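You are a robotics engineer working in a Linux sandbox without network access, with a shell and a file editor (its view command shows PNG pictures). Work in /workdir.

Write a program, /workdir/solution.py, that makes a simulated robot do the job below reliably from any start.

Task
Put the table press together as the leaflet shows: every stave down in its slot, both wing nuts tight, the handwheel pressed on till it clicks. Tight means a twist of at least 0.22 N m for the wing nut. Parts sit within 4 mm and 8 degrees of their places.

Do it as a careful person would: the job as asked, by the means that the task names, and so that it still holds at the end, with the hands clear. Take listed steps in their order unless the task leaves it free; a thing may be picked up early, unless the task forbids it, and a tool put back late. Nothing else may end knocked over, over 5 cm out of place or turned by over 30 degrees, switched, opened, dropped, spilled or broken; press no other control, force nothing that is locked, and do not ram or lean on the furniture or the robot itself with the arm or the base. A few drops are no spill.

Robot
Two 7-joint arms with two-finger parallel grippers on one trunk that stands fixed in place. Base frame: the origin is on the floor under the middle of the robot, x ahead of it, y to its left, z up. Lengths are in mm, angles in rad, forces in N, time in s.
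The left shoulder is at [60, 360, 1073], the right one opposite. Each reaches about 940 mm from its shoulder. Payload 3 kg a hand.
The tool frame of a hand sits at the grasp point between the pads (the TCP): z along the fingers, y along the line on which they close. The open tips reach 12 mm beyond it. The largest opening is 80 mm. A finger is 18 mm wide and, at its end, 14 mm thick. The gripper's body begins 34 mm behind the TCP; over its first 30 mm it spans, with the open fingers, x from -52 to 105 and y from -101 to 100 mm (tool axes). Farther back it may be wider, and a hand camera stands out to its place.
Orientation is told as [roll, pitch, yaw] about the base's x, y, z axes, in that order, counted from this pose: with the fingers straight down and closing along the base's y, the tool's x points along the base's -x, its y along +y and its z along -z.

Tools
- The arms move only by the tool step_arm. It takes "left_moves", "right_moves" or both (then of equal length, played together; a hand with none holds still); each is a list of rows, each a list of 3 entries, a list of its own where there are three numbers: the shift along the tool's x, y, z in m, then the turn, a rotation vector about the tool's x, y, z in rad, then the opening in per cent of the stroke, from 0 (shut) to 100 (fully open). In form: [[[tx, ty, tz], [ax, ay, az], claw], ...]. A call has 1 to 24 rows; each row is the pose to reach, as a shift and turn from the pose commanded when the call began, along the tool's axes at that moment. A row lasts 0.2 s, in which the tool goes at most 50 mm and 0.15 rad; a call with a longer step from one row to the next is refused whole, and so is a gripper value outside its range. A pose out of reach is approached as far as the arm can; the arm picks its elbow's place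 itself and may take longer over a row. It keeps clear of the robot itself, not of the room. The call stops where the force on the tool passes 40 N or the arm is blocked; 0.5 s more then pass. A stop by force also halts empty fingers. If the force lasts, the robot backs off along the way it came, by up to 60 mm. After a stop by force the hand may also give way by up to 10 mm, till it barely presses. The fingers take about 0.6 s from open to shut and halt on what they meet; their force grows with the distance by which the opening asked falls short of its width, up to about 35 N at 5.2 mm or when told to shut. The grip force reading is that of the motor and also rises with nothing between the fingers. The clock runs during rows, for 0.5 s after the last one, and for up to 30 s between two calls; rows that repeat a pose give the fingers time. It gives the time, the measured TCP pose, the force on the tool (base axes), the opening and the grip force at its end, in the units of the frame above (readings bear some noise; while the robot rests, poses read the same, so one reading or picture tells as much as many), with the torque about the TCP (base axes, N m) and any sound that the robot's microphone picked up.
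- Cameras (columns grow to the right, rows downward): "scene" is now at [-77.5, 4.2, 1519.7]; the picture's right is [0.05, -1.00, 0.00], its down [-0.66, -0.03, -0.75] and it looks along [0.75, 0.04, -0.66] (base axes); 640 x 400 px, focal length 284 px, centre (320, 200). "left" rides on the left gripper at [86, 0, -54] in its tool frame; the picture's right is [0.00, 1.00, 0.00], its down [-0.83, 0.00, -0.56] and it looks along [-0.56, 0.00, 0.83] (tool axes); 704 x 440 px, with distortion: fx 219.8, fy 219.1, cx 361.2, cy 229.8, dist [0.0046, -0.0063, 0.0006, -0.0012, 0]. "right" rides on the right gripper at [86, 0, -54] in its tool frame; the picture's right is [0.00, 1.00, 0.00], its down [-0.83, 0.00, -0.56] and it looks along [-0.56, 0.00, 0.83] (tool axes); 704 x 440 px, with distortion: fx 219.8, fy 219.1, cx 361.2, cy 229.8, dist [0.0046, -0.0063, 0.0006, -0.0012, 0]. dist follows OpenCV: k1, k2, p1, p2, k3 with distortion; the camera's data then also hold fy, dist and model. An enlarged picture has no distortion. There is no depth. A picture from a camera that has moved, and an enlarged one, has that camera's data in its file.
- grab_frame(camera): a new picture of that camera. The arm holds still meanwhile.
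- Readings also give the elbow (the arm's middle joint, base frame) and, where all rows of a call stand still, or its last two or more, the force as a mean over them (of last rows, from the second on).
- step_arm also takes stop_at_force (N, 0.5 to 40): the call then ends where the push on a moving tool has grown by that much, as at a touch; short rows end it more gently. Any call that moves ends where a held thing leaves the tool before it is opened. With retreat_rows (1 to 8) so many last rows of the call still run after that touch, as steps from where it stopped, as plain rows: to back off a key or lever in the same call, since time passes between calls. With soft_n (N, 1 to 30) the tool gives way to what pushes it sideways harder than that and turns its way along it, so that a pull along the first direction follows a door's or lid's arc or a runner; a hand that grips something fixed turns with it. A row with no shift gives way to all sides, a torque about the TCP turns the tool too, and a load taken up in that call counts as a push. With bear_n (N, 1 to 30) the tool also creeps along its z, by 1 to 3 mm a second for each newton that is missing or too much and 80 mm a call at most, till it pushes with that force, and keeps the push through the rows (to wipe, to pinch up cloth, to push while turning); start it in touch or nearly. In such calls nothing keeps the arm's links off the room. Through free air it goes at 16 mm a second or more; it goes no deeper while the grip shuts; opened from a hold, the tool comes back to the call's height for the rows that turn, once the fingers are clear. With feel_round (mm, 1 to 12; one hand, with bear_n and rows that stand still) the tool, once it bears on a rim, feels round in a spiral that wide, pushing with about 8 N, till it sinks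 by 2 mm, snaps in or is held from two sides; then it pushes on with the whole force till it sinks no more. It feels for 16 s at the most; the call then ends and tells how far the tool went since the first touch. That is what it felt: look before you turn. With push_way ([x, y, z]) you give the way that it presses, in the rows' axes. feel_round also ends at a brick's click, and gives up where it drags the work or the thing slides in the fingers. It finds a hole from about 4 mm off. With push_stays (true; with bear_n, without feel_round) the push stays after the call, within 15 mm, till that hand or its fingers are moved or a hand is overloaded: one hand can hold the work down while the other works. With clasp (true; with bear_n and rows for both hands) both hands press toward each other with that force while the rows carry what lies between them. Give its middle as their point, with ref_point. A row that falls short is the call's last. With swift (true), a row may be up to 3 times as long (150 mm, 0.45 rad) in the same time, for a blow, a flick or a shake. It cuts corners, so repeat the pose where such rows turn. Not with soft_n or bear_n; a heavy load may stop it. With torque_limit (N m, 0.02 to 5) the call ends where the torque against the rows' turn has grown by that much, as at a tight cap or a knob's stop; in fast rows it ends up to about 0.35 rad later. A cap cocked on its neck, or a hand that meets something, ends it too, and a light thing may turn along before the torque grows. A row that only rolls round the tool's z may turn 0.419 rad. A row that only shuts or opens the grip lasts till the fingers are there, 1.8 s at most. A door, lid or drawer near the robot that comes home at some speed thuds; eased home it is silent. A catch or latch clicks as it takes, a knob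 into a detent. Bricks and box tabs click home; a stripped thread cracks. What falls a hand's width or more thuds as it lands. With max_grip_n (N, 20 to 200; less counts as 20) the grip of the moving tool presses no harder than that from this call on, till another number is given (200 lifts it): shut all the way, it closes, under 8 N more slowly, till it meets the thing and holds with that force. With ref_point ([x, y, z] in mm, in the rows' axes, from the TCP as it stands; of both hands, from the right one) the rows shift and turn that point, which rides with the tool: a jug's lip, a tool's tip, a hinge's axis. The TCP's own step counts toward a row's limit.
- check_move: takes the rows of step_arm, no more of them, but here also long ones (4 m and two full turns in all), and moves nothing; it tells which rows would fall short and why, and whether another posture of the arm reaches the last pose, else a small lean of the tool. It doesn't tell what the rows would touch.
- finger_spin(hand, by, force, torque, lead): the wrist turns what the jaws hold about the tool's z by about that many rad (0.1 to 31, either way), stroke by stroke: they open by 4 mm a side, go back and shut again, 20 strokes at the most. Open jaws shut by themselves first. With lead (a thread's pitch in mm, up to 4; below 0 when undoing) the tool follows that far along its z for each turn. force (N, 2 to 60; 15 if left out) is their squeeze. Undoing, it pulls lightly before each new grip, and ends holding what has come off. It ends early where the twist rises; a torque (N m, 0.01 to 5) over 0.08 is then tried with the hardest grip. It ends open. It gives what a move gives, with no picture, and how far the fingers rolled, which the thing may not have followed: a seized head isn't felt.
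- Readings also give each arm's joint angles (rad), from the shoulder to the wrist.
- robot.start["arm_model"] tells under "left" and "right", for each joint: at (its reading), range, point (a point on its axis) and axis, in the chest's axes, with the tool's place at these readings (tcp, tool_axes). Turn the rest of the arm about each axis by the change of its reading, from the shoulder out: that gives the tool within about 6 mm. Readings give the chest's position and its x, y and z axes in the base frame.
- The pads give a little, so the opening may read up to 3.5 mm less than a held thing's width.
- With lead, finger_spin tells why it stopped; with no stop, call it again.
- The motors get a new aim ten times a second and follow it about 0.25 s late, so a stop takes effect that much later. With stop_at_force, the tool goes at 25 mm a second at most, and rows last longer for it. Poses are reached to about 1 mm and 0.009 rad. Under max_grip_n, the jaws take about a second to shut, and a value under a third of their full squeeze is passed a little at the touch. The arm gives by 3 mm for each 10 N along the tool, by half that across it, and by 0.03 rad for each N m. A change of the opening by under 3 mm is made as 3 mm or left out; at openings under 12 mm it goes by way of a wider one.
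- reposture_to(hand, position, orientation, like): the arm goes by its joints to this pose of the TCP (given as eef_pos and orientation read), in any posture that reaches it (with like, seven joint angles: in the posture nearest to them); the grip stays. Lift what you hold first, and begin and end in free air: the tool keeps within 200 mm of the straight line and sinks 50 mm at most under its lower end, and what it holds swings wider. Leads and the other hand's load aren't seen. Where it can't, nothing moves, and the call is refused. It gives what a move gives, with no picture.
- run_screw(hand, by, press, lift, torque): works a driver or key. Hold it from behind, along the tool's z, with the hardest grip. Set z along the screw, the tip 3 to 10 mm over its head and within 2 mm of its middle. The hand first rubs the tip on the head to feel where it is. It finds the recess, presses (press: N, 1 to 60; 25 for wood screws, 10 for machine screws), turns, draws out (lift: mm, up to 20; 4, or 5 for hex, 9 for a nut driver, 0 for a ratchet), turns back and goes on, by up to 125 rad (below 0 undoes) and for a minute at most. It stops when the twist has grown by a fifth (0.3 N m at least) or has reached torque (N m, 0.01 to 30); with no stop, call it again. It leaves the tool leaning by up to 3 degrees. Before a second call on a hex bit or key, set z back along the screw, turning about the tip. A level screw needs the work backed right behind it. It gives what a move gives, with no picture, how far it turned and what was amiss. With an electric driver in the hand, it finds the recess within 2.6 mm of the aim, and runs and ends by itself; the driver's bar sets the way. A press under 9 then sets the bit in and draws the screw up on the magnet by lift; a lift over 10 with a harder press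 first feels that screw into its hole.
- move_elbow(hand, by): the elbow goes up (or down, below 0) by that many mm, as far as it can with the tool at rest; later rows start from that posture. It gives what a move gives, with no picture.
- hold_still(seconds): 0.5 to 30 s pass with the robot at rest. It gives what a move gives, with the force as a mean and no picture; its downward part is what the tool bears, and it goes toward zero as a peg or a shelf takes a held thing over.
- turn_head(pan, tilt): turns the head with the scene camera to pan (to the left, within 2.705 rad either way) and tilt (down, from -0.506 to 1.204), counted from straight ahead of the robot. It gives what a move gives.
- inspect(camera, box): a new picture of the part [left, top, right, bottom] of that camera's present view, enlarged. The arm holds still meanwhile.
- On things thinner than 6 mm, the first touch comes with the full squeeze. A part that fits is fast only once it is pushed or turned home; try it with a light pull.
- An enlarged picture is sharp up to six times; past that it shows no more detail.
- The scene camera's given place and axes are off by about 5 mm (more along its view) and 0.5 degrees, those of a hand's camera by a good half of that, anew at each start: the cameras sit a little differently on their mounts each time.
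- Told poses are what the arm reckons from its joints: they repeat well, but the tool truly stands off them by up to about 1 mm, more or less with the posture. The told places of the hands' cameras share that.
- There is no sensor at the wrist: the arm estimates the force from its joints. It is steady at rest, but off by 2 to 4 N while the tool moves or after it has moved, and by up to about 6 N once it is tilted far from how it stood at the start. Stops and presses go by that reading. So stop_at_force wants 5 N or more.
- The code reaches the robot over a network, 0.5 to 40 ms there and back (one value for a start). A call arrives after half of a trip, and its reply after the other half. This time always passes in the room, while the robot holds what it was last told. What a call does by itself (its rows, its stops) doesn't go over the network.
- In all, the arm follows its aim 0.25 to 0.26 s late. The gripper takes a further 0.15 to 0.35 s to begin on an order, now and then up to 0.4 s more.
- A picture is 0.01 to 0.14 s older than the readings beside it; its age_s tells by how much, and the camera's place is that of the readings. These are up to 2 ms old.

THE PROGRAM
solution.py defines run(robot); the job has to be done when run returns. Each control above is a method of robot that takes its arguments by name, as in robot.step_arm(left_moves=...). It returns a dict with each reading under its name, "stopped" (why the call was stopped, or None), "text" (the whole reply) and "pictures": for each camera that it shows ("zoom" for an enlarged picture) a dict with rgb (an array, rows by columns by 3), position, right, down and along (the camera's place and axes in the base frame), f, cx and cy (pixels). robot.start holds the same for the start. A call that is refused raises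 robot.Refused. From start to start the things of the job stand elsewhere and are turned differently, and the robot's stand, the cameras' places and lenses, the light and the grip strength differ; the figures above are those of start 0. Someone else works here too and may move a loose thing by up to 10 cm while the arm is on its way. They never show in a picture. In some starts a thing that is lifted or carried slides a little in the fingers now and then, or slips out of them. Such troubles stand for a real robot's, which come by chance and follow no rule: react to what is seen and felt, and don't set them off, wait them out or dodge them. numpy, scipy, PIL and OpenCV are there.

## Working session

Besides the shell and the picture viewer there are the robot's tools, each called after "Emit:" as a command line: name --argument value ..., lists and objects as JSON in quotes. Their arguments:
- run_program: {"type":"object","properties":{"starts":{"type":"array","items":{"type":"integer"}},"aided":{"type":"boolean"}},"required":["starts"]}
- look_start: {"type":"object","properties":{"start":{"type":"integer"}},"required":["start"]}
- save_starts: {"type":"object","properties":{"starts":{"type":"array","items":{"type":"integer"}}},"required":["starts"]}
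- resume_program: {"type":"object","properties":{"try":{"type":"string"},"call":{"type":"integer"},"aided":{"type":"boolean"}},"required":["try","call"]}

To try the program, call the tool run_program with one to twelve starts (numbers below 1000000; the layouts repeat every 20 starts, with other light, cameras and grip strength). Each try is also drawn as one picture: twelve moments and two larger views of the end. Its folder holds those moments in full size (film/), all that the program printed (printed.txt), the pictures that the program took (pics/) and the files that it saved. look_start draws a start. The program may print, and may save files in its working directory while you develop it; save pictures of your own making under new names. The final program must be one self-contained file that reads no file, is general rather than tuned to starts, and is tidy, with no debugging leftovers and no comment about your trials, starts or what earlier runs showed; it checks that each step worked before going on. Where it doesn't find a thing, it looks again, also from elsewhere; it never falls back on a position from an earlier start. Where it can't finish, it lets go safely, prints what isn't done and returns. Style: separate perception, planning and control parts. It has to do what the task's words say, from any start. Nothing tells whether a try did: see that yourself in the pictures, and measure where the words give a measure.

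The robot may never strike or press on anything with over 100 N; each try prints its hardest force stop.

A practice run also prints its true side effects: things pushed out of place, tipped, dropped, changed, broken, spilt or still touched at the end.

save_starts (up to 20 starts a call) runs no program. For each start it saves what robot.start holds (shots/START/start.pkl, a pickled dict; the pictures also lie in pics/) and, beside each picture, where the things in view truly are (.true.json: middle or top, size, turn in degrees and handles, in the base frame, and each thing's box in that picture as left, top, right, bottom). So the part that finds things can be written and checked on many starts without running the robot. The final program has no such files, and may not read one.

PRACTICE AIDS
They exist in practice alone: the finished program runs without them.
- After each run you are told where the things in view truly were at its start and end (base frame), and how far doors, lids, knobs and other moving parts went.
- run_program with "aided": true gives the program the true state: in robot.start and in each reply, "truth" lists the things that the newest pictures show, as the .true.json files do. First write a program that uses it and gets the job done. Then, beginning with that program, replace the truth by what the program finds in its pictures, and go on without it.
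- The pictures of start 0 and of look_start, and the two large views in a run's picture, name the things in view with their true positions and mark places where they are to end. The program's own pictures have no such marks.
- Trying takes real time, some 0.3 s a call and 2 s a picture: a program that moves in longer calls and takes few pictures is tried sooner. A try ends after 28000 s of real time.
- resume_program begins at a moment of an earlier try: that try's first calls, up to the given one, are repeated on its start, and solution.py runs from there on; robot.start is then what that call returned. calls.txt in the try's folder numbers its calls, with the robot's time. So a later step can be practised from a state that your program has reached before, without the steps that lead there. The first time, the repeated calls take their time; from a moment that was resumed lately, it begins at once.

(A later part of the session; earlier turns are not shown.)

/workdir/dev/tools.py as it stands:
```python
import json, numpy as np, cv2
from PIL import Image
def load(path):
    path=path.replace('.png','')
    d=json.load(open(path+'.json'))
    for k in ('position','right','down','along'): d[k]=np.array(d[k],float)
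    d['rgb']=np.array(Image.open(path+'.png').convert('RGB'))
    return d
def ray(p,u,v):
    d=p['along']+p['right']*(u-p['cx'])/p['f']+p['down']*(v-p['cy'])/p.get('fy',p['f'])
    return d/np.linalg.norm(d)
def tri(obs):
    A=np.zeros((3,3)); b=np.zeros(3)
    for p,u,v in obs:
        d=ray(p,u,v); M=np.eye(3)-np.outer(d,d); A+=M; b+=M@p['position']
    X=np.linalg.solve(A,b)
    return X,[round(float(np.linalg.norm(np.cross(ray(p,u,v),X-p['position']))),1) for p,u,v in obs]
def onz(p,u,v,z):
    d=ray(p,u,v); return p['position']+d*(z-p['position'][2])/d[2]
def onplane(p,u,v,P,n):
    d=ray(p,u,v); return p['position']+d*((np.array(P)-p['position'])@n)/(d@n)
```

```bash
cd /workdir && ls runs | tail -30; ls runs/027_start9 | head -40; cat dev/viz.py; cat dev/p; cat dev/plan_all.py; cat dev/build.py; ls dev
```

```text
018_start2
018_start4
018_start5
018_start6
018_start9
019_start17
020_start0
021_start0
022_start0
023_start0
024_start0
025_start0
026_start1
026_start2
026_start3
026_start4
026_start5
026_start6
027_start1
027_start10
027_start11
027_start12
027_start2
027_start3
027_start4
027_start5
027_start6
027_start7
027_start8
027_start9
calls.txt
film
film.png
pics
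printed.txt
solution.py
state0.pkl
state1.pkl
state10.pkl
state11.pkl
state12.pkl
state13.pkl
state14.pkl
state15.pkl
state16.pkl
state17.pkl
state18.pkl
state2.pkl
state3.pkl
state4.pkl
state5.pkl
state6.pkl
state7.pkl
state8.pkl
state9.pkl
import sys; sys.path.insert(0,'/tmp'); sys.path.insert(0,'/workdir/dev')
from press import *
from tools import load
from PIL import Image
import time
np.set_printoptions(precision=2,suppress=True,linewidth=170)
def overlay(view,pairs,rot=True):
    im=np.clip(view.image,0,255).astype('u1').copy()
    for thing,at in pairs:
        p,w=view.edges_of(thing,at)
        if len(p)==0: continue
        u=view.project(p); al=unit(view.project(p+w)-u)
        off,st=view.nearest_edges(u,al,3)
        for q,o,s in zip(u,off,st):
            cv2.circle(im,(int(q[0]*16),int(q[1]*16)),18,(0,255,0) if s>1 and abs(o)<1.2 else (0,128,255),-1,cv2.LINE_AA,4)
    return im[::-1,::-1] if rot else im
def sheet(ims,out='/tmp/a.png',cols=2,s=1):
    ims=[cv2.resize(i,None,fx=s,fy=s,interpolation=cv2.INTER_AREA) for i in ims]
    h=max(i.shape[0] for i in ims); w=max(i.shape[1] for i in ims)
    W=np.zeros((h*((len(ims)+cols-1)//cols),w*cols,3),'u1')
    for k,i in enumerate(ims): W[k//cols*h:k//cols*h+i.shape[0],k%cols*w:k%cols*w+i.shape[1]]=i
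    Image.fromarray(W).save(out)
def show(at): return f"{at[:3,3]} r{np.degrees(Rotation.from_matrix(at[:3,:3]).as_euler('xyz'))}"
import pickle,glob
SHAPES={s.name:s for s in (BASE,STAVE,RACK,PLATE,HOOP,HEAD,BOARD,WASHER,NUT,WHEEL,LEAFLET)}
def state(run,k):
    d=pickle.load(open(glob.glob(f'/workdir/runs/{run}*/state{k}.pkl')[0],'rb'))
    T=[Thing(SHAPES[n],at) for n,at,_ in d['things']]
    for t,(_,_,h) in zip(T,d['things']): t.holder=None if h is None else T[h]
    return d,T
def pic(run,k): return load(glob.glob(f'/workdir/runs/{run}*/pics/{k:03d}_*.png')[0])
def crop(im,view,p,half=60,s=4):
    u=view.project(p).round().astype(int); im=np.pad(im,((half,half),(half,half),(0,0)))
    return cv2.resize(im[u[1]:u[1]+2*half,u[0]:u[0]+2*half][::-1,::-1],None,fx=s,fy=s,interpolation=cv2.INTER_CUBIC)
#!/bin/sh
# dev/p RUN [from] [to] : log of a run
grep -v '^\.\.\.' /workdir/runs/$1*/printed.txt -h | cut -c1-${W:-170} | sed -n "${2:-1},${3:-\$}p"
"""python3 dev/plan_all.py RUN_startN|N ...: plans a whole layout offline"""
import sys; sys.path.insert(0,'/workdir/dev')
from layouts import *
def d(t):
    if t is None: return 'NONE'
    return f"{t.side[0]}{np.degrees(math.acos(-t.grip.tool[2,2])):.0f}"+(f"/{t.goal.lean/DEG:.0f}" if t.goal.lean else '')+(f"h{t.grip.tool[2,3]:.0f}" if t.thing.shape is STAVE and t.grip.tool[2,3]>90 else '')+f"({t.cost:.0f})"
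only=[a[5:] for a in sys.argv if a.startswith('only=')]
for n in sys.argv[1:]:
    if '=' in n: continue
    t0=time.time()
    if n.isdigit(): b=bench_of(int(n))
    else: b=Bench(); b.things=state(n,0)[1]
    base=b.one(BASE); B=base.at; out=[]
    for name,shape,seat in STEPS:
        goals=goals_for(shape,B@seat); txt=name.split()[-2 if shape is STAVE else -1]+':'; t=None
        for k in range(5):
            parts=sorted([p for p in b.all(shape) if p.holder is not base],key=lambda p:gap_between(p.at,B))
            if only and shape.name.split()[-1] not in only[0]: break
            t=plan_next(b.things,parts,goals); txt+=d(t)
            if t is None or t.goals is goals: break
            txt+=('~' if t.dragged else '>')+f'{t.thing.shape.name[:5]}{t.goal.at[:2,3].round()}'
            t.thing.at=t.goal.at if shape is not STAVE else t.goals[0].at
            if shape is not STAVE: t.thing.holder=None
        p=t.thing if t else parts[0]; p.at=B@seat; p.holder=base; out.append(txt)
    print(n,' '.join(out),f'{time.time()-t0:.0f}s',flush=True)
"""python3 dev/build.py [-|dev [RUN K] [stop=NAME] [extra.py]]: writes solution.py; also /tmp/press.py (library only)."""
import sys,glob,pickle
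lib=''.join(open(f).read() for f in sorted(glob.glob('/workdir/src/[a-z]_*.py')))
open('/tmp/press.py','w').write(lib)
a=sys.argv[1:]
if a[:1]==['-']: sys.exit()
if a[:1]==['dev']:
    stop=[x[5:] for x in a if x.startswith('stop=')]; extra=[x for x in a if x.endswith('.py')]; a=[x for x in a if '=' not in x and x not in extra]
    path=None
    if len(a)>1:
        path=glob.glob(f'/workdir/runs/{a[1]}*/state{a[2]}.pkl')[0]; print(path,'call',pickle.load(open(path,'rb'))['calls'])
    lib+=f'\n\nRESUME, STOP_AT = {path!r}, {stop[0] if stop else None!r}\n'+open('/workdir/dev/log.py').read()+''.join(open(x).read() for x in extra)
open('/workdir/solution.py','w').write(lib)
base.py
build.py
hooks.py
layouts.py
log.py
m_base.py
m_base2.py
m_parts.py
m_parts2.py
m_parts3.py
measure.py
mont.py
p
plan_all.py
tools.py
viz.py
x1.py
x2.py
x3.py
x4.py
x4lib.py
x5.py
x6.py
x6lib.py
x7.py
x8.py
x9.py
```

```bash
cd /workdir && sed -n 1,400p runs/027_start1/printed.txt | cut -c1-200 | tail -130
```

```text
[488]   shut w= 17.2 F [ 0.2 -0.1  0.3]
[493]   held wing nut d[ 0.1 -0.4  1.2]r[ 0.2 -0.4 -0.8] s=0.88 n=74 
[495]   held wing nut d[-0.  -0.2  0.4]r[ 0.3 -0.1 -0.5] s=0.90 n=73 
[495]   see base d[ 0.1 -0.  -0.2]r[0. 0. 0.] s=0.78 n=33
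[498]   sink True [-0.5 -0.6  0.1]
[504]   see wing nut d[1.4 0.4 6.1]r[-0.3 -0.1  1.5] s=0.90 n=107
[518]   see wing nut d[-0.2  0.4 -0.1]r[ 0.1 -0.2 -3.2] s=0.93 n=96
[521]   twist_about -0.08 w=23.0
[522]   twist_about -0.02 w=23.0
[523]   twist_about -0.11 w=23.0
[524]   twist_about -0.08 w=23.0
[525]   twist_about -0.10 w=23.0
[526]   twist_about -0.04 w=23.0
[527]   twist_about -0.13 w=23.1
[528]   twist_about 0.12 w=21.6
[529]   twist_about 0.22 w=21.4
[530]   twist_about 0.27 w=21.4
[531]   twist_about 0.32 w=21.6
[532]   twist_about 0.33 w=21.8
[533]   twist_about 0.39 w=22.2
[534]   twist_about 0.52 w=22.8
[539]   see wing nut d[-0.4  0.4 -0.5]r[ -0.2   0.1 -33.9] s=0.92 n=99
[539] === 18 the right wing nut clock=740.0 real=1085
[539] plan right wing nut at [ 685.8 -295.5] h15 tilt 10 lean 0 cost 11 0s
[544]   see board d[-0.8  2.7  0.6]r[ 0.  -0.  -0.1] s=0.89 n=186
[548]   shut w= 17.2 F [ 0.  -1.4  0.2]
[553]   held wing nut d[-0.5  0.3  0.3]r[ 0.6  0.2 -0.3] s=0.91 n=85 
[555]   held wing nut d[ 0.  -0.4  0.1]r[-0.1  0.  -0.2] s=0.92 n=83 
[555]   see base d[-0.4  0.3 -0.1]r[-0. -0. -0.] s=0.66 n=51
[558]   sink True [-0.7  0.4  0.7]
[564]   see wing nut d[2.1 0.7 4.5]r[ 0.1 -0.4  0.3] s=0.81 n=109
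[564]   see wing nut d[-0.7  0.7 -1.7]r[-0.9 -0.1  0.3] s=0.91 n=105
[573]   see wing nut d[1.  0.4 3.9]r[ -0.8   0.  -63.9] s=0.90 n=97
[581]   see wing nut d[-0.3  0.3  4.1]r[-0.6 -0.2 -7.4] s=0.95 n=96
[594]   see wing nut d[-0.7 -0.4 -0.4]r[-0.9  0.  53.2] s=0.86 n=94
[598]   twist_about 0.16 w=23.0
[599]   twist_about 0.10 w=23.0
[600]   twist_about 0.09 w=23.0
[601]   twist_about -0.01 w=23.0
[602]   twist_about 0.11 w=23.1
[603]   twist_about 0.14 w=23.1
[604]   twist_about 0.33 w=21.2
[605]   twist_about 0.45 w=21.7
[606]   twist_about 0.65 w=22.1
[607]   twist_about 0.84 w=22.8
[612]   see wing nut d[-0.2  0.6  0.4]r[ -0.3  -0.3 -16.4] s=0.92 n=88
[612] === 19 the handwheel clock=854.7 real=1178
[612] plan left handwheel at [669.  -39.9] h26 tilt 10 lean 0 cost 9 0s
[618]   see handwheel d[-1.1 -0.4  0.1]r[-0.  -0.  -0.3] s=0.94 n=138
[622]   shut w= 25.6 F [ 1.1 -0.3  0.7]
[627]   held handwheel d[ 0.8 -0.2 -1.5]r[-0.1  0.1 -1.9] s=0.80 n=86 
[629]   held handwheel d[ 0.1  0.1 -0. ]r[-0.1 -0.2  0.4] s=0.82 n=86 
[629]   see base d[-0.3 -0.2 -0. ]r[ 0. -0. -0.] s=0.65 n=18
[632]   sink False [ 0.1 -0.3  0.2]
[633]   sink False [ 0.2 -0.4  0.1]
[634]   sink False [ 0.4 -0.5 -0.2]
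[635]   sink False [ 0.7 -0.6 -0.5]
[635] SETBACK the handwheel doesn't click
[640]   held handwheel d[-0.1  0.3  0.5]r[0.1 0.9 0. ] s=0.79 n=86 
[642]   sink True [ -99.5  129.6 -258.7]
[650]   see rack d[ 1.  -0.   0.2]r[-0.  -0.   0.1] s=0.25 n=93
[650]   find rack [793.6 528.6 739.9]r[-0.  -0.  36.7] s=0.34 n=93
[661]   find rack [676.8 347.5 740. ]r[ 0.  -0.   8.1] s=0.72 n=76
[661]   see board d[ 0.9 -3.5  0.5]r[-0.   0.   0.1] s=0.65 n=96
[661]   see handwheel d[-2.  -0.8 -0.3]r[-0. -0.  0.] s=0.66 n=135
[661] === 19 the handwheel clock=913.9 real=1247
[661] plan left handwheel at [691.5 180.7] h26 tilt 10 lean 0 cost 9 0s
[664]   see handwheel d[-1.5 -1.  -0.4]r[ 0. -0. 28.] s=0.96 n=140
[668]   shut w= 25.2 F [ 0.4 -0.1 -0.2]
[673]   held handwheel d[ 0.5 -0.1 -0.5]r[ 0.1  0.2 -1.3] s=0.95 n=86 
[675]   held handwheel d[ 0.1 -0.  -0.3]r[ 0.  -0.2 -0.2] s=0.94 n=86 
[675]   see base d[-0.2 -0.1  0. ]r[ 0. -0. -0.] s=0.76 n=14
[678]   sink False [ 0.3 -0.7  0.3]
[679]   sink False [ 0.4 -0.8  0.1]
[680]   sink False [ 0.4 -0.8 -0. ]
[681]   sink False [ 0.6 -0.8 -0. ]
[681] SETBACK the handwheel doesn't click
[686]   held handwheel d[-0.6  0.4  0.2]r[-0.   0.9 -0.6] s=0.93 n=86 
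[688]   sink True [ -99.7  129.5 -258.4]
[696]   see rack d[-0.6  0.9 -0.1]r[-0.  -0.  -0.4] s=0.51 n=93
[696]   see board d[ 1.4 -3.2  0.4]r[-0.   0.  -0.2] s=0.57 n=96
[696]   see handwheel d[-1.8 -0.2 -0.3]r[-0.  -0.   0.1] s=0.86 n=135
[696] === 19 the handwheel clock=957.2 real=1291
[696] plan left handwheel at [691.2 180.6] h26 tilt 10 lean 0 cost 9 0s
[699]   see handwheel d[-0.8 -0.1 -0.4]r[ 0.  -0.   0.1] s=0.96 n=138
[703]   shut w= 25.4 F [-1.7  0.3 -0.6]
[708]   held handwheel d[0.3 0.3 0.1]r[ 0.4  0.2 -0.4] s=0.74 n=86 
[710]   held handwheel d[ 0.  -0.2 -0.5]r[-0.3 -0.3  1.6] s=0.80 n=85 
[710]   see base d[-0.2 -0.1 -0. ]r[ 0. -0. -0.] s=0.75 n=14
[713]   sink True [-0.6 -0.3  0. ]
[714]   sink False [-0.2 -0.4 -0.2]
[715]   sink False [ 0.2 -0.6 -0.2]
[716]   sink False [ 0.5 -0.7 -0.2]
[716] SETBACK the handwheel doesn't click
[721]   held handwheel d[-0.2 -0.   0.5]r[-0.3  1.2  1.4] s=0.73 n=85 
[723]   sink True [-160.7  109.  -258.7]
[731]   see rack d[-0.6  1.1 -0.1]r[-0.  -0.  -0.2] s=0.50 n=93
[731]   see board d[ 1.2 -3.6  0.5]r[-0.   0.   0.2] s=0.68 n=96
[731]   see handwheel d[-1.7  0.2 -0.1]r[-0.  -0.  -0.1] s=0.67 n=137
[731] === 19 the handwheel clock=1000.1 real=1337
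[731] plan left handwheel at [630.3 160.1] h26 tilt 10 lean 0 cost 8 1s
[734]   see handwheel d[-0.8  0.3 -0.2]r[ 0.  -0.  28.2] s=0.96 n=138
[738]   shut w= 25.6 F [-0.5 -0.7  1.1]
[743]   held handwheel d[ 0.3  0.  -0.3]r[ 0.1 -0.1 -1.3] s=0.94 n=86 
[745]   held handwheel d[ 0.1 -0.  -0.2]r[ 0.1  0.  -0.1] s=0.95 n=86 
[745]   see base d[-0.3 -0.1 -0. ]r[ 0. -0. -0.] s=0.65 n=16
[748]   sink False [-0.3 -0.1  0.3]
[749]   sink False [ 0.  -0.2 -0. ]
[750]   sink False [ 0.3 -0.3 -0. ]
[751]   sink False [ 0.4 -0.3 -0.1]
[751] SETBACK the handwheel doesn't click
[756]   held handwheel d[-0.1  0.2  0.2]r[-0.1  1.2 -0.7] s=0.94 n=86 
[758]   sink True [ -99.9  129.2 -259. ]
[766]   see rack d[-0.3  1.  -0. ]r[-0.   0.  -0.3] s=0.46 n=93
[766]   see board d[ 1.3 -3.6  0.5]r[-0.   0.   0.3] s=0.65 n=96
[766]   see handwheel d[-1.6 -0.2 -0.2]r[-0.  -0.   0.1] s=0.84 n=135
[766] === 19 the handwheel clock=1041.8 real=1378
[766] plan left handwheel at [691.  180.3] h26 tilt 10 lean 0 cost 9 1s
[769]   see handwheel d[-1.   0.  -0.4]r[ 0.  -0.   0.2] s=0.96 n=138
[773]   shut w= 25.4 F [ 0.3 -0.7 -0.5]
[778]   held handwheel d[ 0.5 -0.  -0.2]r[ 0.2  0.  -0.7] s=0.78 n=86 
[780]   held handwheel d[ 0.7  0.1 -0. ]r[ 0.3 -0.2 -0.8] s=0.81 n=86 
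[780]   see base d[-0.2 -0.1  0. ]r[ 0. -0. -0.] s=0.65 n=14
[783]   sink True [ 0.  -0.3 -0.1]
[784]   sink False [ 0.2 -0.4 -0.2]
[785]   sink False [ 0.5 -0.5 -0.2]
[786]   sink False [ 0.7 -0.6 -0.3]
[786] SETBACK the handwheel doesn't click
[786] end clock=1068.5 real=1405
........................................................................................................................................................................................................
```

```bash
cd /workdir && W=190 dev/p 027_start12 | tail -42; tail -22 runs/027_start12/calls.txt | cut -c1-200
```

```text
[589]   sink True [ 0.5 -1.   2.6]
[593]   sink True [-1.5  1.4  6.6]
[597]   sink True [ 0.7 -1.   2.9]
[603]   held wing nut d[-0.4  0.5 -0.6]r[ 0.4 -0.1 -1.6] s=0.80 n=73 
[605]   held wing nut d[0.2 0.1 0.4]r[ 0.2  0.2 -0.9] s=0.92 n=72 
[605]   see base d[ 0.2 -0.2 -0. ]r[ 0.  0. -0.] s=0.75 n=14
[608]   sink True [ 0.1 -0.5  2.9]
[612]   sink True [0.9 3.8 6.8]
[616]   sink True [-0.7 -2.6  6.5]
[620]   sink True [1.8 1.3 6.5]
[624]   sink True [-0.4 -1.2  2.8]
[627] STOP stopped in row 1 (right hand): the held thing left the tool; the comma [] F [ 1.  -0.6 -0.1] p [788.1 102.6 995.2] w 0.0
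[627] SETBACK the wing nut slipped out of the fingers
[635]   see rack d[-3.3  1.8 -0.3]r[-0.  -0.1  0.1] s=0.79 n=93
[635]   see board d[-1.2 -2.6 -0.3]r[0. 0. 0.] s=0.73 n=203
[635]   find wing nut [781.6 123.6 739.9]r[  0.   -0.  165.2] s=0.60 n=74
[635]   see handwheel d[-0.5 -0.  -0. ]r[-0. -0.  0.] s=0.84 n=135
[635] === 17 the left wing nut clock=870.7 real=1296
[635] plan None 0s
[635] SETBACK no arm can bring the wing nut to its place
[638]   see rack d[-3.3  1.7 -0.4]r[-0.  -0.1  0.1] s=0.78 n=93
[638]   see board d[-1.4 -2.7 -0.2]r[0. 0. 0.] s=0.72 n=203
[638]   see wing nut d[ 0.   0.1 -0. ]r[ 0.  -0.   0.1] s=0.56 n=74
[638]   see handwheel d[-0.6 -0.1 -0. ]r[-0. -0. -0.] s=0.86 n=135
[638] === 17 the left wing nut clock=870.7 real=1301
[638] plan None 1s
[638] SETBACK no arm can bring the wing nut to its place
[641]   see rack d[-3.3  1.7 -0.4]r[-0.  -0.1  0. ] s=0.78 n=93
[641]   see board d[-1.3 -2.7 -0.2]r[0.  0.1 0. ] s=0.72 n=203
[641]   see wing nut d[ 0.2 -0.1 -0. ]r[-0.  -0.   0.1] s=0.56 n=74
[641]   see handwheel d[-0.6 -0.1 -0. ]r[-0. -0. -0.] s=0.86 n=135
[641] === 17 the left wing nut clock=870.7 real=1306
[641] plan None 0s
[641] SETBACK no arm can bring the wing nut to its place
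[644]   see rack d[-3.3  1.7 -0.4]r[-0.  -0.1  0. ] s=0.79 n=93
[644]   see board d[-1.3 -2.7 -0.2]r[0.  0.1 0. ] s=0.71 n=203
[644]   see wing nut d[ 0.   0.1 -0. ]r[-0.  -0.   0.1] s=0.57 n=74
[644]   see handwheel d[-0.6 -0.1 -0. ]r[-0. -0. -0.] s=0.86 n=135
[644] === 17 the left wing nut clock=870.7 real=1311
[644] plan None 0s
[644] SETBACK no arm can bring the wing nut to its place
[644] end clock=870.7 real=1311
623 859.3 s step_arm
624 861.3 s step_arm
625 862.0 s step_arm
626 862.9 s step_arm
627 864.0 s step_arm
628 865.1 s step_arm
629 866.0 s step_arm
630 867.0 s step_arm
631 867.0 s check_move
632 870.7 s step_arm
633 870.8 s inspect
634 870.8 s inspect
635 870.8 s inspect
636 874.0 s inspect
637 874.0 s inspect
638 874.0 s inspect
639 875.8 s inspect
640 875.9 s inspect
641 875.9 s inspect
642 877.6 s inspect
643 877.6 s inspect
644 877.6 s inspect
```

View /workdir/runs/027_start12/film.png

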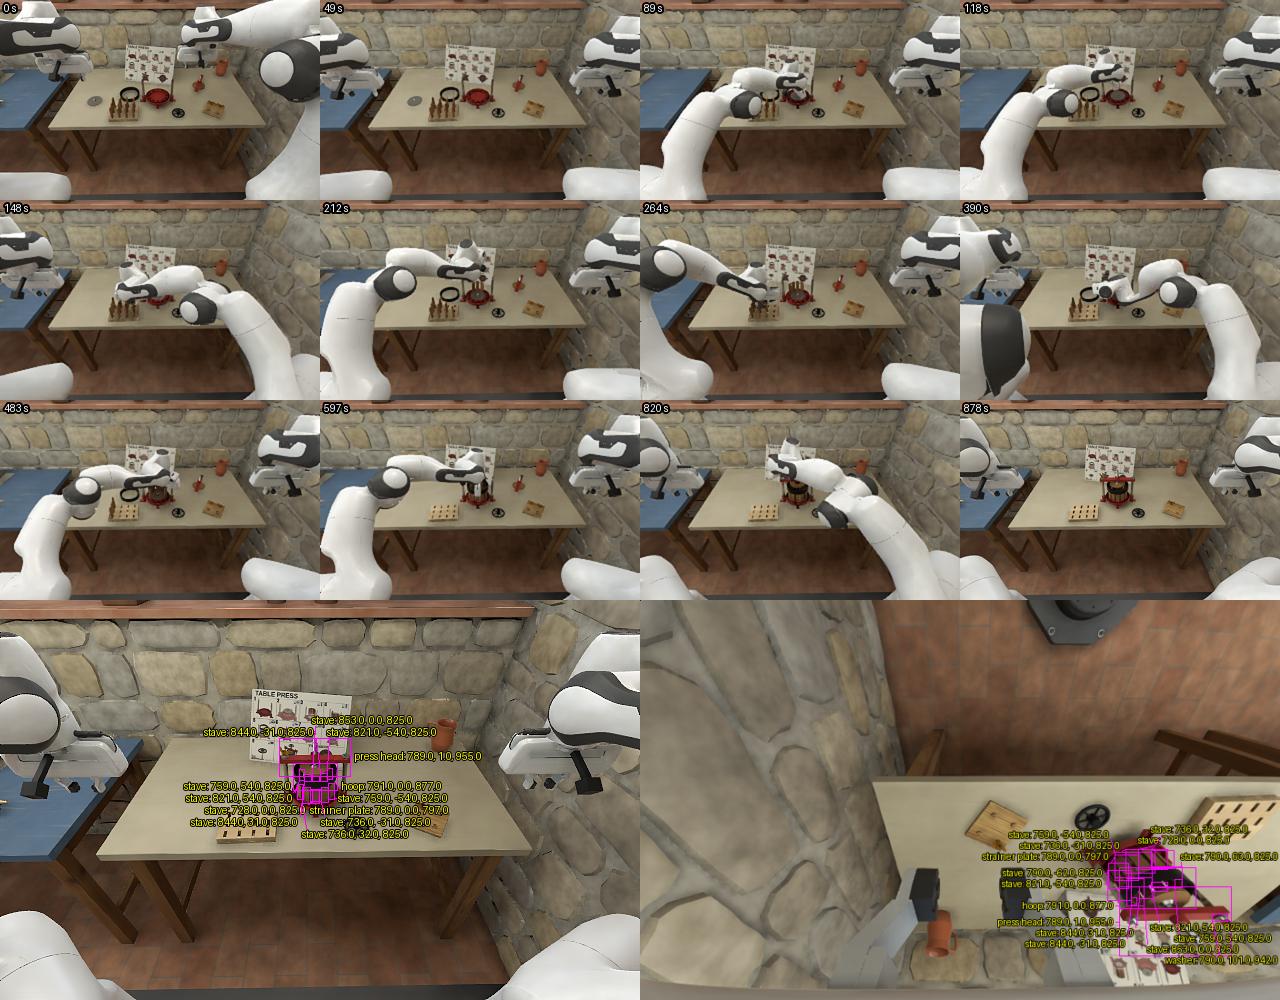

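```bash
cd /workdir && W=190 dev/p 027_start12 | grep -n "" | sed -n '/=== 15/,/\[593\]/p' | cut -d: -f2-; ls runs/027_start12/pics | grep png | tail -16; cat dev/mont.py; cat dev/tools.py | head -30
```

```text
[488] === 15 the left washer clock=704.2 real=1125
[488] plan right washer at [ 671.9 -348.4] h12 tilt 0 lean 0 cost 35 RELAY [608.8  10.6 738.9]r[ 0.   0.  45.1] 2s
[491]   see board d[ 0.9 -0.6  0.8]r[ 0.  -0.  -0.1] s=0.76 n=410
[495]   shut w= 24.7 F [-0.2 -0.6  0.7]
[500]   held washer d[-0.2  0.2  1.5]r[-1.   0.1 -0. ] s=0.98 n=51 TRUE-est [ 0.7 -0.4 -1.9] {'yaw': -90.0, 'tilt': 2, 'foot_top_z': [780.0, 786.0]}
[502]   sink True [-179.6    9.9 -154.7]
[505] plan left washer at [609.4  11. ] h12 tilt 0 lean 0 cost 40 1s
[511]   see washer d[-1.2  0.3  0.1]r[0. 0. 0.] s=0.86 n=65
[515]   shut w= 24.4 F [-0.2  0.9  3.9]
[520]   held washer d[-1.3 -0.4 -0.7]r[-0.1 -0.2  0. ] s=1.00 n=49 TRUE-est [ 0.2 -1.  -0.6] {'yaw': -45.0, 'tilt': 0, 'foot_top_z': [984.0, 988.0]}
[522]   held washer d[ 0.  -0.2  0.1]r[-0. -0.  0.] s=0.95 n=49 TRUE-est [ 0.5 -1.2 -1.6] {'yaw': -45.0, 'tilt': 0, 'foot_top_z': [963.0, 968.0]}
[522]   see base d[ 0.3 -0.4  0.1]r[ 0.  0. -0.] s=0.80 n=133
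[525]   sink False [ 0.6 -0.5 -1.8]
[531]   see washer d[0.6 0.8 0.1]r[-0.1  0.1 -0. ] s=0.98 n=43
[531] === 16 the right washer clock=758.9 real=1181
[531] plan right washer at [ 639.9 -404.5] h9 tilt 5 lean 0 cost 17 1s
[536]   see board d[-0.4  0.4  0.7]r[-0.  -0.  -0.3] s=0.91 n=328
[540]   shut w= 25.0 F [ 1.5 -1.5 -0.1]
[545]   held washer d[-0.5  0.7  0.5]r[-1.1 -0.2 -0.1] s=1.00 n=52 TRUE-est [  1.8 202.  -47. ] {'yaw': -45.0, 'tilt': 0, 'foot_top_z': [940.0, 944.0]}
[547]   held washer d[-0.1  0.1 -0.3]r[-0.2  0.1 -0. ] s=0.99 n=52 TRUE-est [  1.4 202.3 -25.9] {'yaw': -45.0, 'tilt': 0, 'foot_top_z': [940.0, 944.0]}
[547]   see base d[ 0.1 -0.1  0. ]r[ 0. -0. -0.] s=0.58 n=89
[550]   sink True [ 0.3  0.1 10.6]
[554]   sink True [ 0.5  2.5 10.8]
[558]   sink False [-1.1 -1.4  0.7]
[564]   see washer d[-1.   0.7  1.4]r[ 0.  -0.4  0. ] s=0.98 n=45
[564] === 17 the left wing nut clock=794.6 real=1216
[564] plan right wing nut at [ 699.8 -439.6] h15 tilt 25 lean 0 cost 15 0s
[567]   see board d[-0.5  1.1  0.3]r[-0.   0.   0.1] s=0.93 n=288
[571]   shut w= 17.0 F [ 2.4 -1.1 -1.3]
[576]   held wing nut d[-0.2 -0.1  1.6]r[ 0.1 -0.1  0.4] s=0.90 n=69 
[578]   held wing nut d[-0.   0.1  0.1]r[ 0.1  0.  -0. ] s=0.93 n=69 
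[578]   see base d[ 0.2 -0.4 -0.1]r[ 0.  0. -0.] s=0.84 n=14
[581]   sink True [ 0.8 -0.9  2.7]
[585]   sink True [-1.3  1.6  6.3]
[589]   sink True [ 0.5 -1.   2.6]
[593]   sink True [-1.5  1.4  6.6]
623_zoom.png
625_zoom.png
651_zoom.png
653_zoom.png
682_zoom.png
683_zoom.png
684_zoom.png
685_zoom.png
686_zoom.png
687_zoom.png
688_zoom.png
689_zoom.png
690_zoom.png
691_zoom.png
692_zoom.png
693_zoom.png
import sys
from PIL import Image, ImageDraw
out=sys.argv[1]; cols=int(sys.argv[2]); fs=[a for a in sys.argv[3:] if not a.startswith('-')]
rot='-r' in sys.argv
sc=[float(a[2:]) for a in sys.argv if a.startswith('-s')]; sc=sc[0] if sc else 1
ims=[Image.open(f).convert('RGB') for f in fs]
if rot: ims=[i.rotate(180) for i in ims]
ims=[i.resize((int(i.width*sc),int(i.height*sc)),Image.LANCZOS) for i in ims]
w=max(i.width for i in ims); h=max(i.height for i in ims)
W=Image.new('RGB',(w*cols,h*((len(ims)+cols-1)//cols)))
for k,i in enumerate(ims):
    ImageDraw.Draw(i).text((3,3),'/'.join(fs[k].split('/')[-3:]),fill=(255,255,0))
    W.paste(i,((k%cols)*w,(k//cols)*h))
W.save(out)
import json, numpy as np, cv2
from PIL import Image
def load(path):
    path=path.replace('.png','')
    d=json.load(open(path+'.json'))
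    for k in ('position','right','down','along'): d[k]=np.array(d[k],float)
    d['rgb']=np.array(Image.open(path+'.png').convert('RGB'))
    return d
def ray(p,u,v):
    d=p['along']+p['right']*(u-p['cx'])/p['f']+p['down']*(v-p['cy'])/p.get('fy',p['f'])
    return d/np.linalg.norm(d)
def tri(obs):
    A=np.zeros((3,3)); b=np.zeros(3)
    for p,u,v in obs:
        d=ray(p,u,v); M=np.eye(3)-np.outer(d,d); A+=M; b+=M@p['position']
    X=np.linalg.solve(A,b)
    return X,[round(float(np.linalg.norm(np.cross(ray(p,u,v),X-p['position']))),1) for p,u,v in obs]
def onz(p,u,v,z):
    d=ray(p,u,v); return p['position']+d*(z-p['position'][2])/d[2]
def onplane(p,u,v,P,n):
    d=ray(p,u,v); return p['position']+d*((np.array(P)-p['position'])@n)/(d@n)
```

```bash
cd /workdir && W=190 dev/p 027_start11 | sed -n '/=== 14/,$p'
```

```text
[440] === 14 the press head clock=636.2 real=1037
[440] plan right press head at [ 877.  -324.1] h88 tilt 15 lean 0 cost 6 0s
[445]   see press head d[-0.5  1.2  0.7]r[ 0.   0.  -0.4] s=0.89 n=159
[449]   shut w= 0.0 F [-1.9  1.5  4.6]
[450] SETBACK the fingers missed the press head
[457]   see rack d[ 1.  -0.8  0.1]r[ 0. -0. -0.] s=0.84 n=93
[457]   see board d[ 0.4  2.7 -0.5]r[0.1 0.  0. ] s=0.69 n=423
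[457]   see handwheel d[ 1.  -0.1 -0. ]r[0.  0.  0.1] s=0.75 n=136
[457]   see press head d[-2.3 -1.6  0.5]r[-0.  -0.  -0.2] s=0.15 n=158
[457]   find press head [ 898.4 -255.8  739.9]r[  0.   -0.  167.1] s=0.69 n=141
[457] === 14 the press head clock=656.9 real=1060
[457] plan right press head at [ 898.4 -255.8] h88 tilt 25 lean 0 cost 8 0s
[460]   see press head d[-4.9  2.1  0.2]r[ 0.  -0.  -0.1] s=0.90 n=152
[460] plan right press head at [ 902.7 -259. ] h88 tilt 25 lean 0 cost 8 0s
[463]   see press head d[ 0.1  0.1 -0. ]r[ 0.  -0.  -0.1] s=0.88 n=150
[467]   shut w= 13.3 F [-0.9 -0.7  3.5]
[472]   held press head d[ 0.2 -0.4  0.5]r[ 0.1 -0.2 -0. ] s=0.85 n=138 TRUE-est [-1.2 -0.3 -3. ] {'yaw': 90.0, 'tilt': 0, 'foot_top_z': [956.0, 1071.0]}
[474]   held press head d[0.7 0.3 0.3]r[ 0.1 -0.2  0. ] s=0.87 n=138 TRUE-est [-0.7 -0.3 -3.2] {'yaw': 91.0, 'tilt': 0, 'foot_top_z': [935.0, 1050.0]}
[474]   see base d[-0.1 -0.3 -0. ]r[ 0. -0. -0.] s=0.29 n=66
[477]   sink False [0.2 0.3 2.1]
[483]   see press head d[-0.  -0.1  1.1]r[-0.   0.2 -0.3] s=0.78 n=141
[483]   see press head d[-0.2 -0.4 -8.2]r[ 0.   0.2 -0.5] s=0.89 n=142
[483] === 15 the left washer clock=694.7 real=1094
[483] plan right washer at [ 630.2 -420.6] h10 tilt 25 lean 0 cost 31 0s
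[486]   see board d[-0.4  0.1  1.2]r[ 0.  -0.1 -0.3] s=0.82 n=421
[490]   shut w= 24.8 F [-2.  -0.7  5.6]
[495]   held washer d[-0.6 -0.8  0.2]r[ 0.1 -0.   0. ] s=0.94 n=53 TRUE-est [-0.6 -0.3 -2.2] {'yaw': -15.0, 'tilt': 0, 'foot_top_z': [983.0, 987.0]}
[497]   held washer d[-0.   0.   0.1]r[0. 0. 0.] s=0.94 n=53 TRUE-est [-1.  -0.6 -2.1] {'yaw': -15.0, 'tilt': 0, 'foot_top_z': [962.0, 966.0]}
[497]   see base d[0.6 0.  0.4]r[ 0.   0.1 -0.1] s=0.89 n=16
[500]   sink False [ 0.5 -0.2  2.3]
[506]   see washer d[ 0.  -0.3  1.7]r[-0.  -0.3  0. ] s=0.85 n=62
[506] === 16 the right washer clock=723.0 real=1122
[506] plan right washer at [ 638.  -483.9] h9 tilt 5 lean 0 cost 18 1s
[509]   see board d[-0.   0.2  0.4]r[-0.  -0.  -0.1] s=0.84 n=352
[513]   shut w= 24.8 F [ 0.6 -1.9  3.6]
[518]   held washer d[-0.4 -0.7  0.8]r[-1.3  0.1 -0.1] s=1.00 n=52 TRUE-est [ -1.3 204.  -47. ] {'yaw': -15.0, 'tilt': 0, 'foot_top_z': [940.0, 944.0]}
[520]   held washer d[-0.2 -0.1  0. ]r[-0.3 -0.2 -0. ] s=1.00 n=52 TRUE-est [ -1.2 204.  -25.2] {'yaw': -15.0, 'tilt': 0, 'foot_top_z': [940.0, 944.0]}
[520]   see base d[0.4 0.1 0.1]r[-0.  0.  0.] s=0.54 n=87
[523]   sink False [-0.6 -0.2  1.5]
[529]   see washer d[-0.6  0.3  1.6]r[-0.1 -0.4  0. ] s=0.85 n=61
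[529]   see washer d[-0.8  0.3 -8. ]r[-0.1 -0.1  0. ] s=0.84 n=61
[529] === 17 the left wing nut clock=749.0 real=1150
[529] plan right wing nut at [ 699.3 -411.4] h15 tilt 15 lean 0 cost 15 0s
[532]   see board d[-0.5 -1.  -0.2]r[-0.  -0.   0.1] s=0.92 n=280
[536]   shut w= 17.0 F [-2.3 -0.6  3.5]
[541]   held wing nut d[-0.5 -0.  -0.3]r[-0.   0.4 -0.5] s=0.89 n=86 
[543]   held wing nut d[0.3 0.5 0.2]r[ 0.   0.2 -0.5] s=0.89 n=89 
[543]   see base d[ 0.6 -0.7  0. ]r[ 0.   0.  -0.1] s=0.68 n=118
[546]   sink True [ 0.3 -0.   2.3]
[550]   sink True [-1.  -0.3  4.9]
[554]   sink True [-0.2  0.2  2.1]
[560]   see wing nut d[1.5 0.8 0.4]r[-0.3  0.3 -0.1] s=0.79 n=101
[560]   see wing nut d[-1.1  1.2  0.2]r[-0.3  0.2  0.8] s=0.88 n=111
[566]   twist_about -0.13 w=22.9
[567]   twist_about -0.01 w=22.9
[568]   twist_about -0.02 w=22.9
[569]   twist_about -0.08 w=22.9
[570]   twist_about 0.06 w=22.9
[571]   twist_about -0.13 w=22.9
[572]   twist_about -0.03 w=22.9
[573]   twist_about -0.08 w=22.9
[574]   twist_about -0.09 w=22.9
[575]   twist_about -0.14 w=22.9
[576]   twist_about 0.05 w=23.3
[577]   twist_about 0.03 w=23.3
[578]   twist_about -0.02 w=22.9
[579]   twist_about -0.06 w=22.9
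[580]   twist_about 0.01 w=22.9
[581]   twist_about -0.09 w=22.9
[582]   twist_about 0.11 w=22.9
[583]   twist_about -0.05 w=22.9
[584]   twist_about -0.03 w=22.9
[589]   see wing nut d[-0.3  1.3  5.5]r[ -0.5   0.5 -63.5] s=0.91 n=87
[598]   see wing nut d[-1.   0.5  4.1]r[  0.6   0.1 -59.7] s=0.91 n=96
[610]   see wing nut d[-0.2 -0.2 -0. ]r[  0.2   0.2 -58.9] s=0.92 n=85
[613]   twist_about -0.08 w=22.9
[614]   twist_about -0.01 w=22.9
[615]   twist_about -0.11 w=22.9
[616]   twist_about 0.02 w=22.9
[617]   twist_about -0.08 w=22.9
[618]   twist_about -0.00 w=23.3
[619]   twist_about -0.08 w=20.7
[620]   twist_about 0.09 w=21.1
[621]   twist_about 0.01 w=21.5
[622]   twist_about 0.26 w=22.2
[623]   twist_about 0.28 w=22.6
[624]   twist_about 0.35 w=22.9
[625]   twist_about 0.12 w=22.9
[626]   twist_about 0.06 w=23.3
[627]   twist_about 0.65 w=24.4
[628]   twist_about 0.98 w=24.4
[629] STOP stopped in row 3 (left hand): the held thing left the tool; the comman [] F [ 1.9 -0.8  0. ] p [790.6  55.5 961. ] w 32.9
[633]   see wing nut d[-0.3 -0.2 -0.3]r[ -0.6   0.5 -43.7] s=0.92 n=87
[633] === 18 the right wing nut clock=901.2 real=1282
[633] plan right wing nut at [ 707.1 -475.8] h14 tilt 0 lean 0 cost 10 0s
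[638]   see board d[ 0.   0.3 -0.6]r[-0.  -0.1  0.2] s=0.92 n=190
[642]   shut w= 17.0 F [0.7 0.4 2.7]
[647]   held wing nut d[ 1.1 -0.5  0.6]r[0.2 0.1 0.4] s=0.88 n=84 
[649]   held wing nut d[0.6 0.2 0.1]r[ 0.1 -0.1  0. ] s=0.90 n=84 
[649]   see base d[ 0.2 -0.6 -0.1]r[0. 0. 0.] s=0.61 n=58
[652]   sink True [-0.1 -0.8  3. ]
[656]   sink True [0.9 0.1 5.5]
[660]   sink True [ 0.1 -0.9  3.1]
[664]   sink True [-2.1  2.9  6.6]
[668]   sink True [ 0.2 -0.9  2.9]
[674]   held wing nut d[-0.6 -0.4 -0.4]r[-0.   0.2 -0.8] s=0.92 n=87 
[676]   held wing nut d[ 0.2 -0.  -0.2]r[-0.  -0.2 -0.3] s=0.93 n=87 
[676]   see base d[-0.1 -0.9 -0.2]r[ 0.1 -0.  -0. ] s=0.58 n=57
[679]   sink True [ 0.3 -1.2  2.5]
[683]   sink True [2.7 2.3 6.1]
[687]   sink True [-0.1 -1.2  2.2]
[691]   sink True [-0.5 -1.3  2.7]
[695]   sink True [-3.1  0.9  5.9]
[701]   held wing nut d[0.4 0.1 0.3]r[-0.4 -0.8 -1.9] s=0.96 n=86 
[703]   held wing nut d[0.1 0.1 0. ]r[-0.2 -0.2  0.1] s=0.90 n=86 
[703]   see base d[ 0.5 -0.5  0.1]r[0. 0. 0.] s=0.63 n=51
[706]   sink True [-0.7  2.1  6.5]
[710]   sink True [ 0.2 -0.8  2.9]
[714]   sink True [3.7 0.7 6.4]
[718]   sink True [-3.8 -1.8  6.5]
[722]   sink True [ 0.4 -0.7  2.9]
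[725] SETBACK the wing nut doesn't go in
[730]   held wing nut d[-0.3 -0.2 -0.5]r[ 0.1 -0.  -1.6] s=0.94 n=79 
[732]   sink True [-180.6  210.6 -209.1]
[740]   see rack d[ 1.  -0.8  0.1]r[ 0. -0. -0.] s=0.86 n=93
[740]   see board d[ 0.6  3.5 -0.5]r[0.  0.1 0.1] s=0.60 n=96
[740]   see wing nut d[ 0.3 -0.2  0. ]r[-0.   0.   0.1] s=0.81 n=92
[740]   see handwheel d[ 1.  -0.1 -0. ]r[0. 0. 0.] s=0.76 n=136
[740] === 18 the right wing nut clock=1013.9 real=1386
[740] plan right wing nut at [610.   59.2] h14 tilt 0 lean 0 cost 16 1s
[743]   see wing nut d[ 1.  -0.2  0.4]r[-0.   0.  -1.1] s=0.91 n=111
[747]   shut w= 17.0 F [-1.8  1.   2.9]
[752]   held wing nut d[-0.5 -0.4  1.4]r[-0.2 -0.3  0.1] s=0.92 n=86 
[754]   held wing nut d[-0.3  0.  -0.2]r[-0.1 -0.   0.1] s=0.91 n=86 
[754]   see base d[ 0.4 -0.4  0.1]r[0. 0. 0.] s=0.57 n=55
[757]   sink True [ 0.2 -0.6  2.2]
[763]   see wing nut d[ 2.1 -1.2  3.1]r[ 0.5 -0.1  2.5] s=0.80 n=104
[763]   see wing nut d[-0.7 -0.9 -1.1]r[ 0.4 -0.4  2. ] s=0.89 n=105
[771]   see wing nut d[0.3 0.6 5.2]r[ 0.8  0.6 92. ] s=0.93 n=95
[779]   see wing nut d[ 1.1 -0.5  3.8]r[ 0.9  0.4 -5.3] s=0.88 n=98
[787]   see wing nut d[ 0.7 -0.1  4.1]r[ 0.7 -0.5 11.2] s=0.91 n=97
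[795]   see wing nut d[ 0.3 -0.2  4. ]r[  0.3  -0.6 -13.5] s=0.92 n=98
[803]   see wing nut d[ 0.3 -0.6  4. ]r[0.2 0.4 0.2] s=0.94 n=98
[811]   see wing nut d[-0.3  0.1  3.3]r[0.2 0.3 4.2] s=0.93 n=98
[811] SETBACK the wing nut doesn't get tight
[811] end clock=1112.4 real=1469
```

```bash
cd /workdir && for s in 2 4 10; do echo "--- $s"; W=260 dev/p 027_start$s | grep -B3 -m1 "SETBACK.*free way"; done; echo; W=330 dev/p 027_start6 | grep -A3 -B3 "falls short" | head -30; grep -l feel_round dev/*.py
```

```text
--- 2
[214]   see stave d[-0.3  1.1  0.3]r[ 0.2  0.4 -0.6] s=0.98 n=45
[214] === 7 the stave at 90 degrees clock=320.4 real=654
[214] plan left stave at [601.7 343.1] h85 tilt 60 lean 0 cost 33 39s
[217] SETBACK the left hand finds no free way
--- 4
[205]   see stave d[-0.6 -0.3 -1.2]r[0.1 0.4 0.7] s=0.98 n=49
[205] === 6 the stave at -90 degrees clock=278.4 real=492
[205] plan left stave at [609.8 386.9] h85 tilt 60 lean 0 cost 33 41s
[205] SETBACK the left hand finds no free way
--- 10
[272]   see stave d[0.1 0.8 0.2]r[0.5 0.6 0.1] s=0.97 n=45
[272] === 7 the stave at 90 degrees clock=415.1 real=799
[272] plan left stave at [596.9 340.1] h85 tilt 60 lean 0 cost 33 17s
[275] SETBACK the left hand finds no free way

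[530] plan right washer at [ 678.1 -416.7] h14 tilt 10 lean 0 cost 25 0s
[533]   see board d[ 0.1 -1.  -0.1]r[ 0. -0. -0.] s=0.85 n=419
[537]   shut w= 24.8 F [-2.6  1.1 -0.7]
[540] falls short right [ 678.1 -417.7  819. ]r[180.   10.  166.8] [790.1   1.8 998.5]r[-180.    10.  -149.9] [2.12, -0.9, -2.18, 1.97, -1.2, 0.74, 0.88] right hand would fall short: row 14, 15, 16 (row 14: joint 1 at its end (1 is at the shoulder); short by 7.0 mm and 0.017 rad; another posture of the arm reaches the last pose)
[548]   held washer d[-0.3 -0.4 -0.1]r[-1.  -0.1 -0.1] s=0.99 n=51 TRUE-est [-1.3 -0.5 -2.2] {'yaw': -60.0, 'tilt': 2, 'foot_top_z': [984.0, 989.0]}
[550]   held washer d[ 0.1 -0.3 -0.2]r[-0.3 -0.1 -0. ] s=0.97 n=53 TRUE-est [-1.2 -0.  -2.2] {'yaw': -60.0, 'tilt': 1, 'foot_top_z': [962.0, 966.0]}
[550]   see base d[ 0.3 -0.5 -0. ]r[ 0.  0. -0.] s=0.99 n=11
```

```bash
cd /workdir && python3 dev/mont.py /tmp/a.png 2 runs/027_start12/pics/682_zoom.png runs/027_start12/pics/683_zoom.png runs/027_start12/pics/684_zoom.png  && W=190 dev/p 027_start7 | grep -B6 -A8 -m1 "STOP"; W=190 dev/p 027_start5 | sed -n '/=== 13/,$p' | head -20
```

```text
[276] plan left stave at [685.1 293.9] h85 tilt 5 lean 0 cost 12 2s
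[282]   see rack d[-3.1  1.4 -0.4]r[-0.   0.   0.2] s=0.81 n=274
[282] plan left stave at [681.9 295.4] h85 tilt 5 lean 0 cost 12 2s
[285]   see rack d[-1.2  0.2 -0.4]r[-0.   0.   0.1] s=0.71 n=273
[289]   shut w= 8.7 F [0.3 0.3 1.7]
[293] {'stopped': 'stopped in row 15 (left hand): the held thing left the tool; the commanded pose is now the measured one', 'clock': 429.1, 'chest position': [0.1, 0.3, 1073.0], 'chest axes
[293] STOP stopped in row 15 (left hand): the held thing left the tool; the comma ['heard: thud'] F [-1.   1.6  0.3] p [739.9 148.9 971.8] w 0.0
[293] SETBACK the stave slipped out of the fingers
[301]   see rack d[-3.   2.3 -0. ]r[-0.  -0.1 -0.3] s=0.59 n=282
[301]   find stave [692.8  74.4 744.5]r[ 90.   -0.  146.5] s=0.75 n=63
[301]   see board d[-1.  -2.2  0.4]r[-0.  -0.1  0.2] s=0.69 n=426
[301]   see hoop d[-0.3  2.2  0.4]r[ 0.  -0.1 -0. ] s=0.78 n=130
[301]   see handwheel d[-0.7  0.1 -0.1]r[-0.  -0.  -0.1] s=0.91 n=136
[301]   see press head d[ 0.3 -1.3  0.3]r[-0.  -0.  -0.1] s=0.74 n=143
[301] === 8 the stave at 120 degrees clock=435.5 real=856
[446] === 13 the hoop clock=631.6 real=1029
[446] plan left hoop at [923.9 247.2] h33 tilt 15 lean 0 cost 15 1s
[449]   see hoop d[ 0.3 -0.3 -0.1]r[ 0. -0. -0.] s=0.93 n=132
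[453]   shut w= 5.6 F [1.5 0.7 0.6]
[458]   held hoop d[ 0.7 -0.1  0.7]r[-0.3  1.2  0.1] s=0.34 n=88 TRUE-est [-1.  -3.  -8.9] {'yaw': -115.0, 'tilt': 4, 'foot_top_z': [908.0, 955.0]}
[458] SETBACK the hoop isn't seen in the fingers
[463]   held hoop d[ 0.1  0.2 -0.6]r[ 0.2  0.5 -0. ] s=0.31 n=88 TRUE-est [-0.7 -2.4 -8.2] {'yaw': -115.0, 'tilt': 5, 'foot_top_z': [766.0, 815.0]}
[463] SETBACK the hoop isn't seen in the fingers
[468]   held hoop d[ 1.   0.1 -0.2]r[0.  0.7 0.1] s=0.33 n=89 TRUE-est [-1.  -3.9 -9.9] {'yaw': -115.0, 'tilt': 6, 'foot_top_z': [764.0, 815.0]}
[468] SETBACK the hoop isn't seen in the fingers
[473]   held hoop d[ 1.1  0.1 -0.8]r[0.2 0.7 0. ] s=0.29 n=89 TRUE-est [-1.  -3.7 -9.1] {'yaw': -115.0, 'tilt': 6, 'foot_top_z': [765.0, 817.0]}
[473] SETBACK the hoop isn't seen in the fingers
[473] end clock=659.7 real=1063
```

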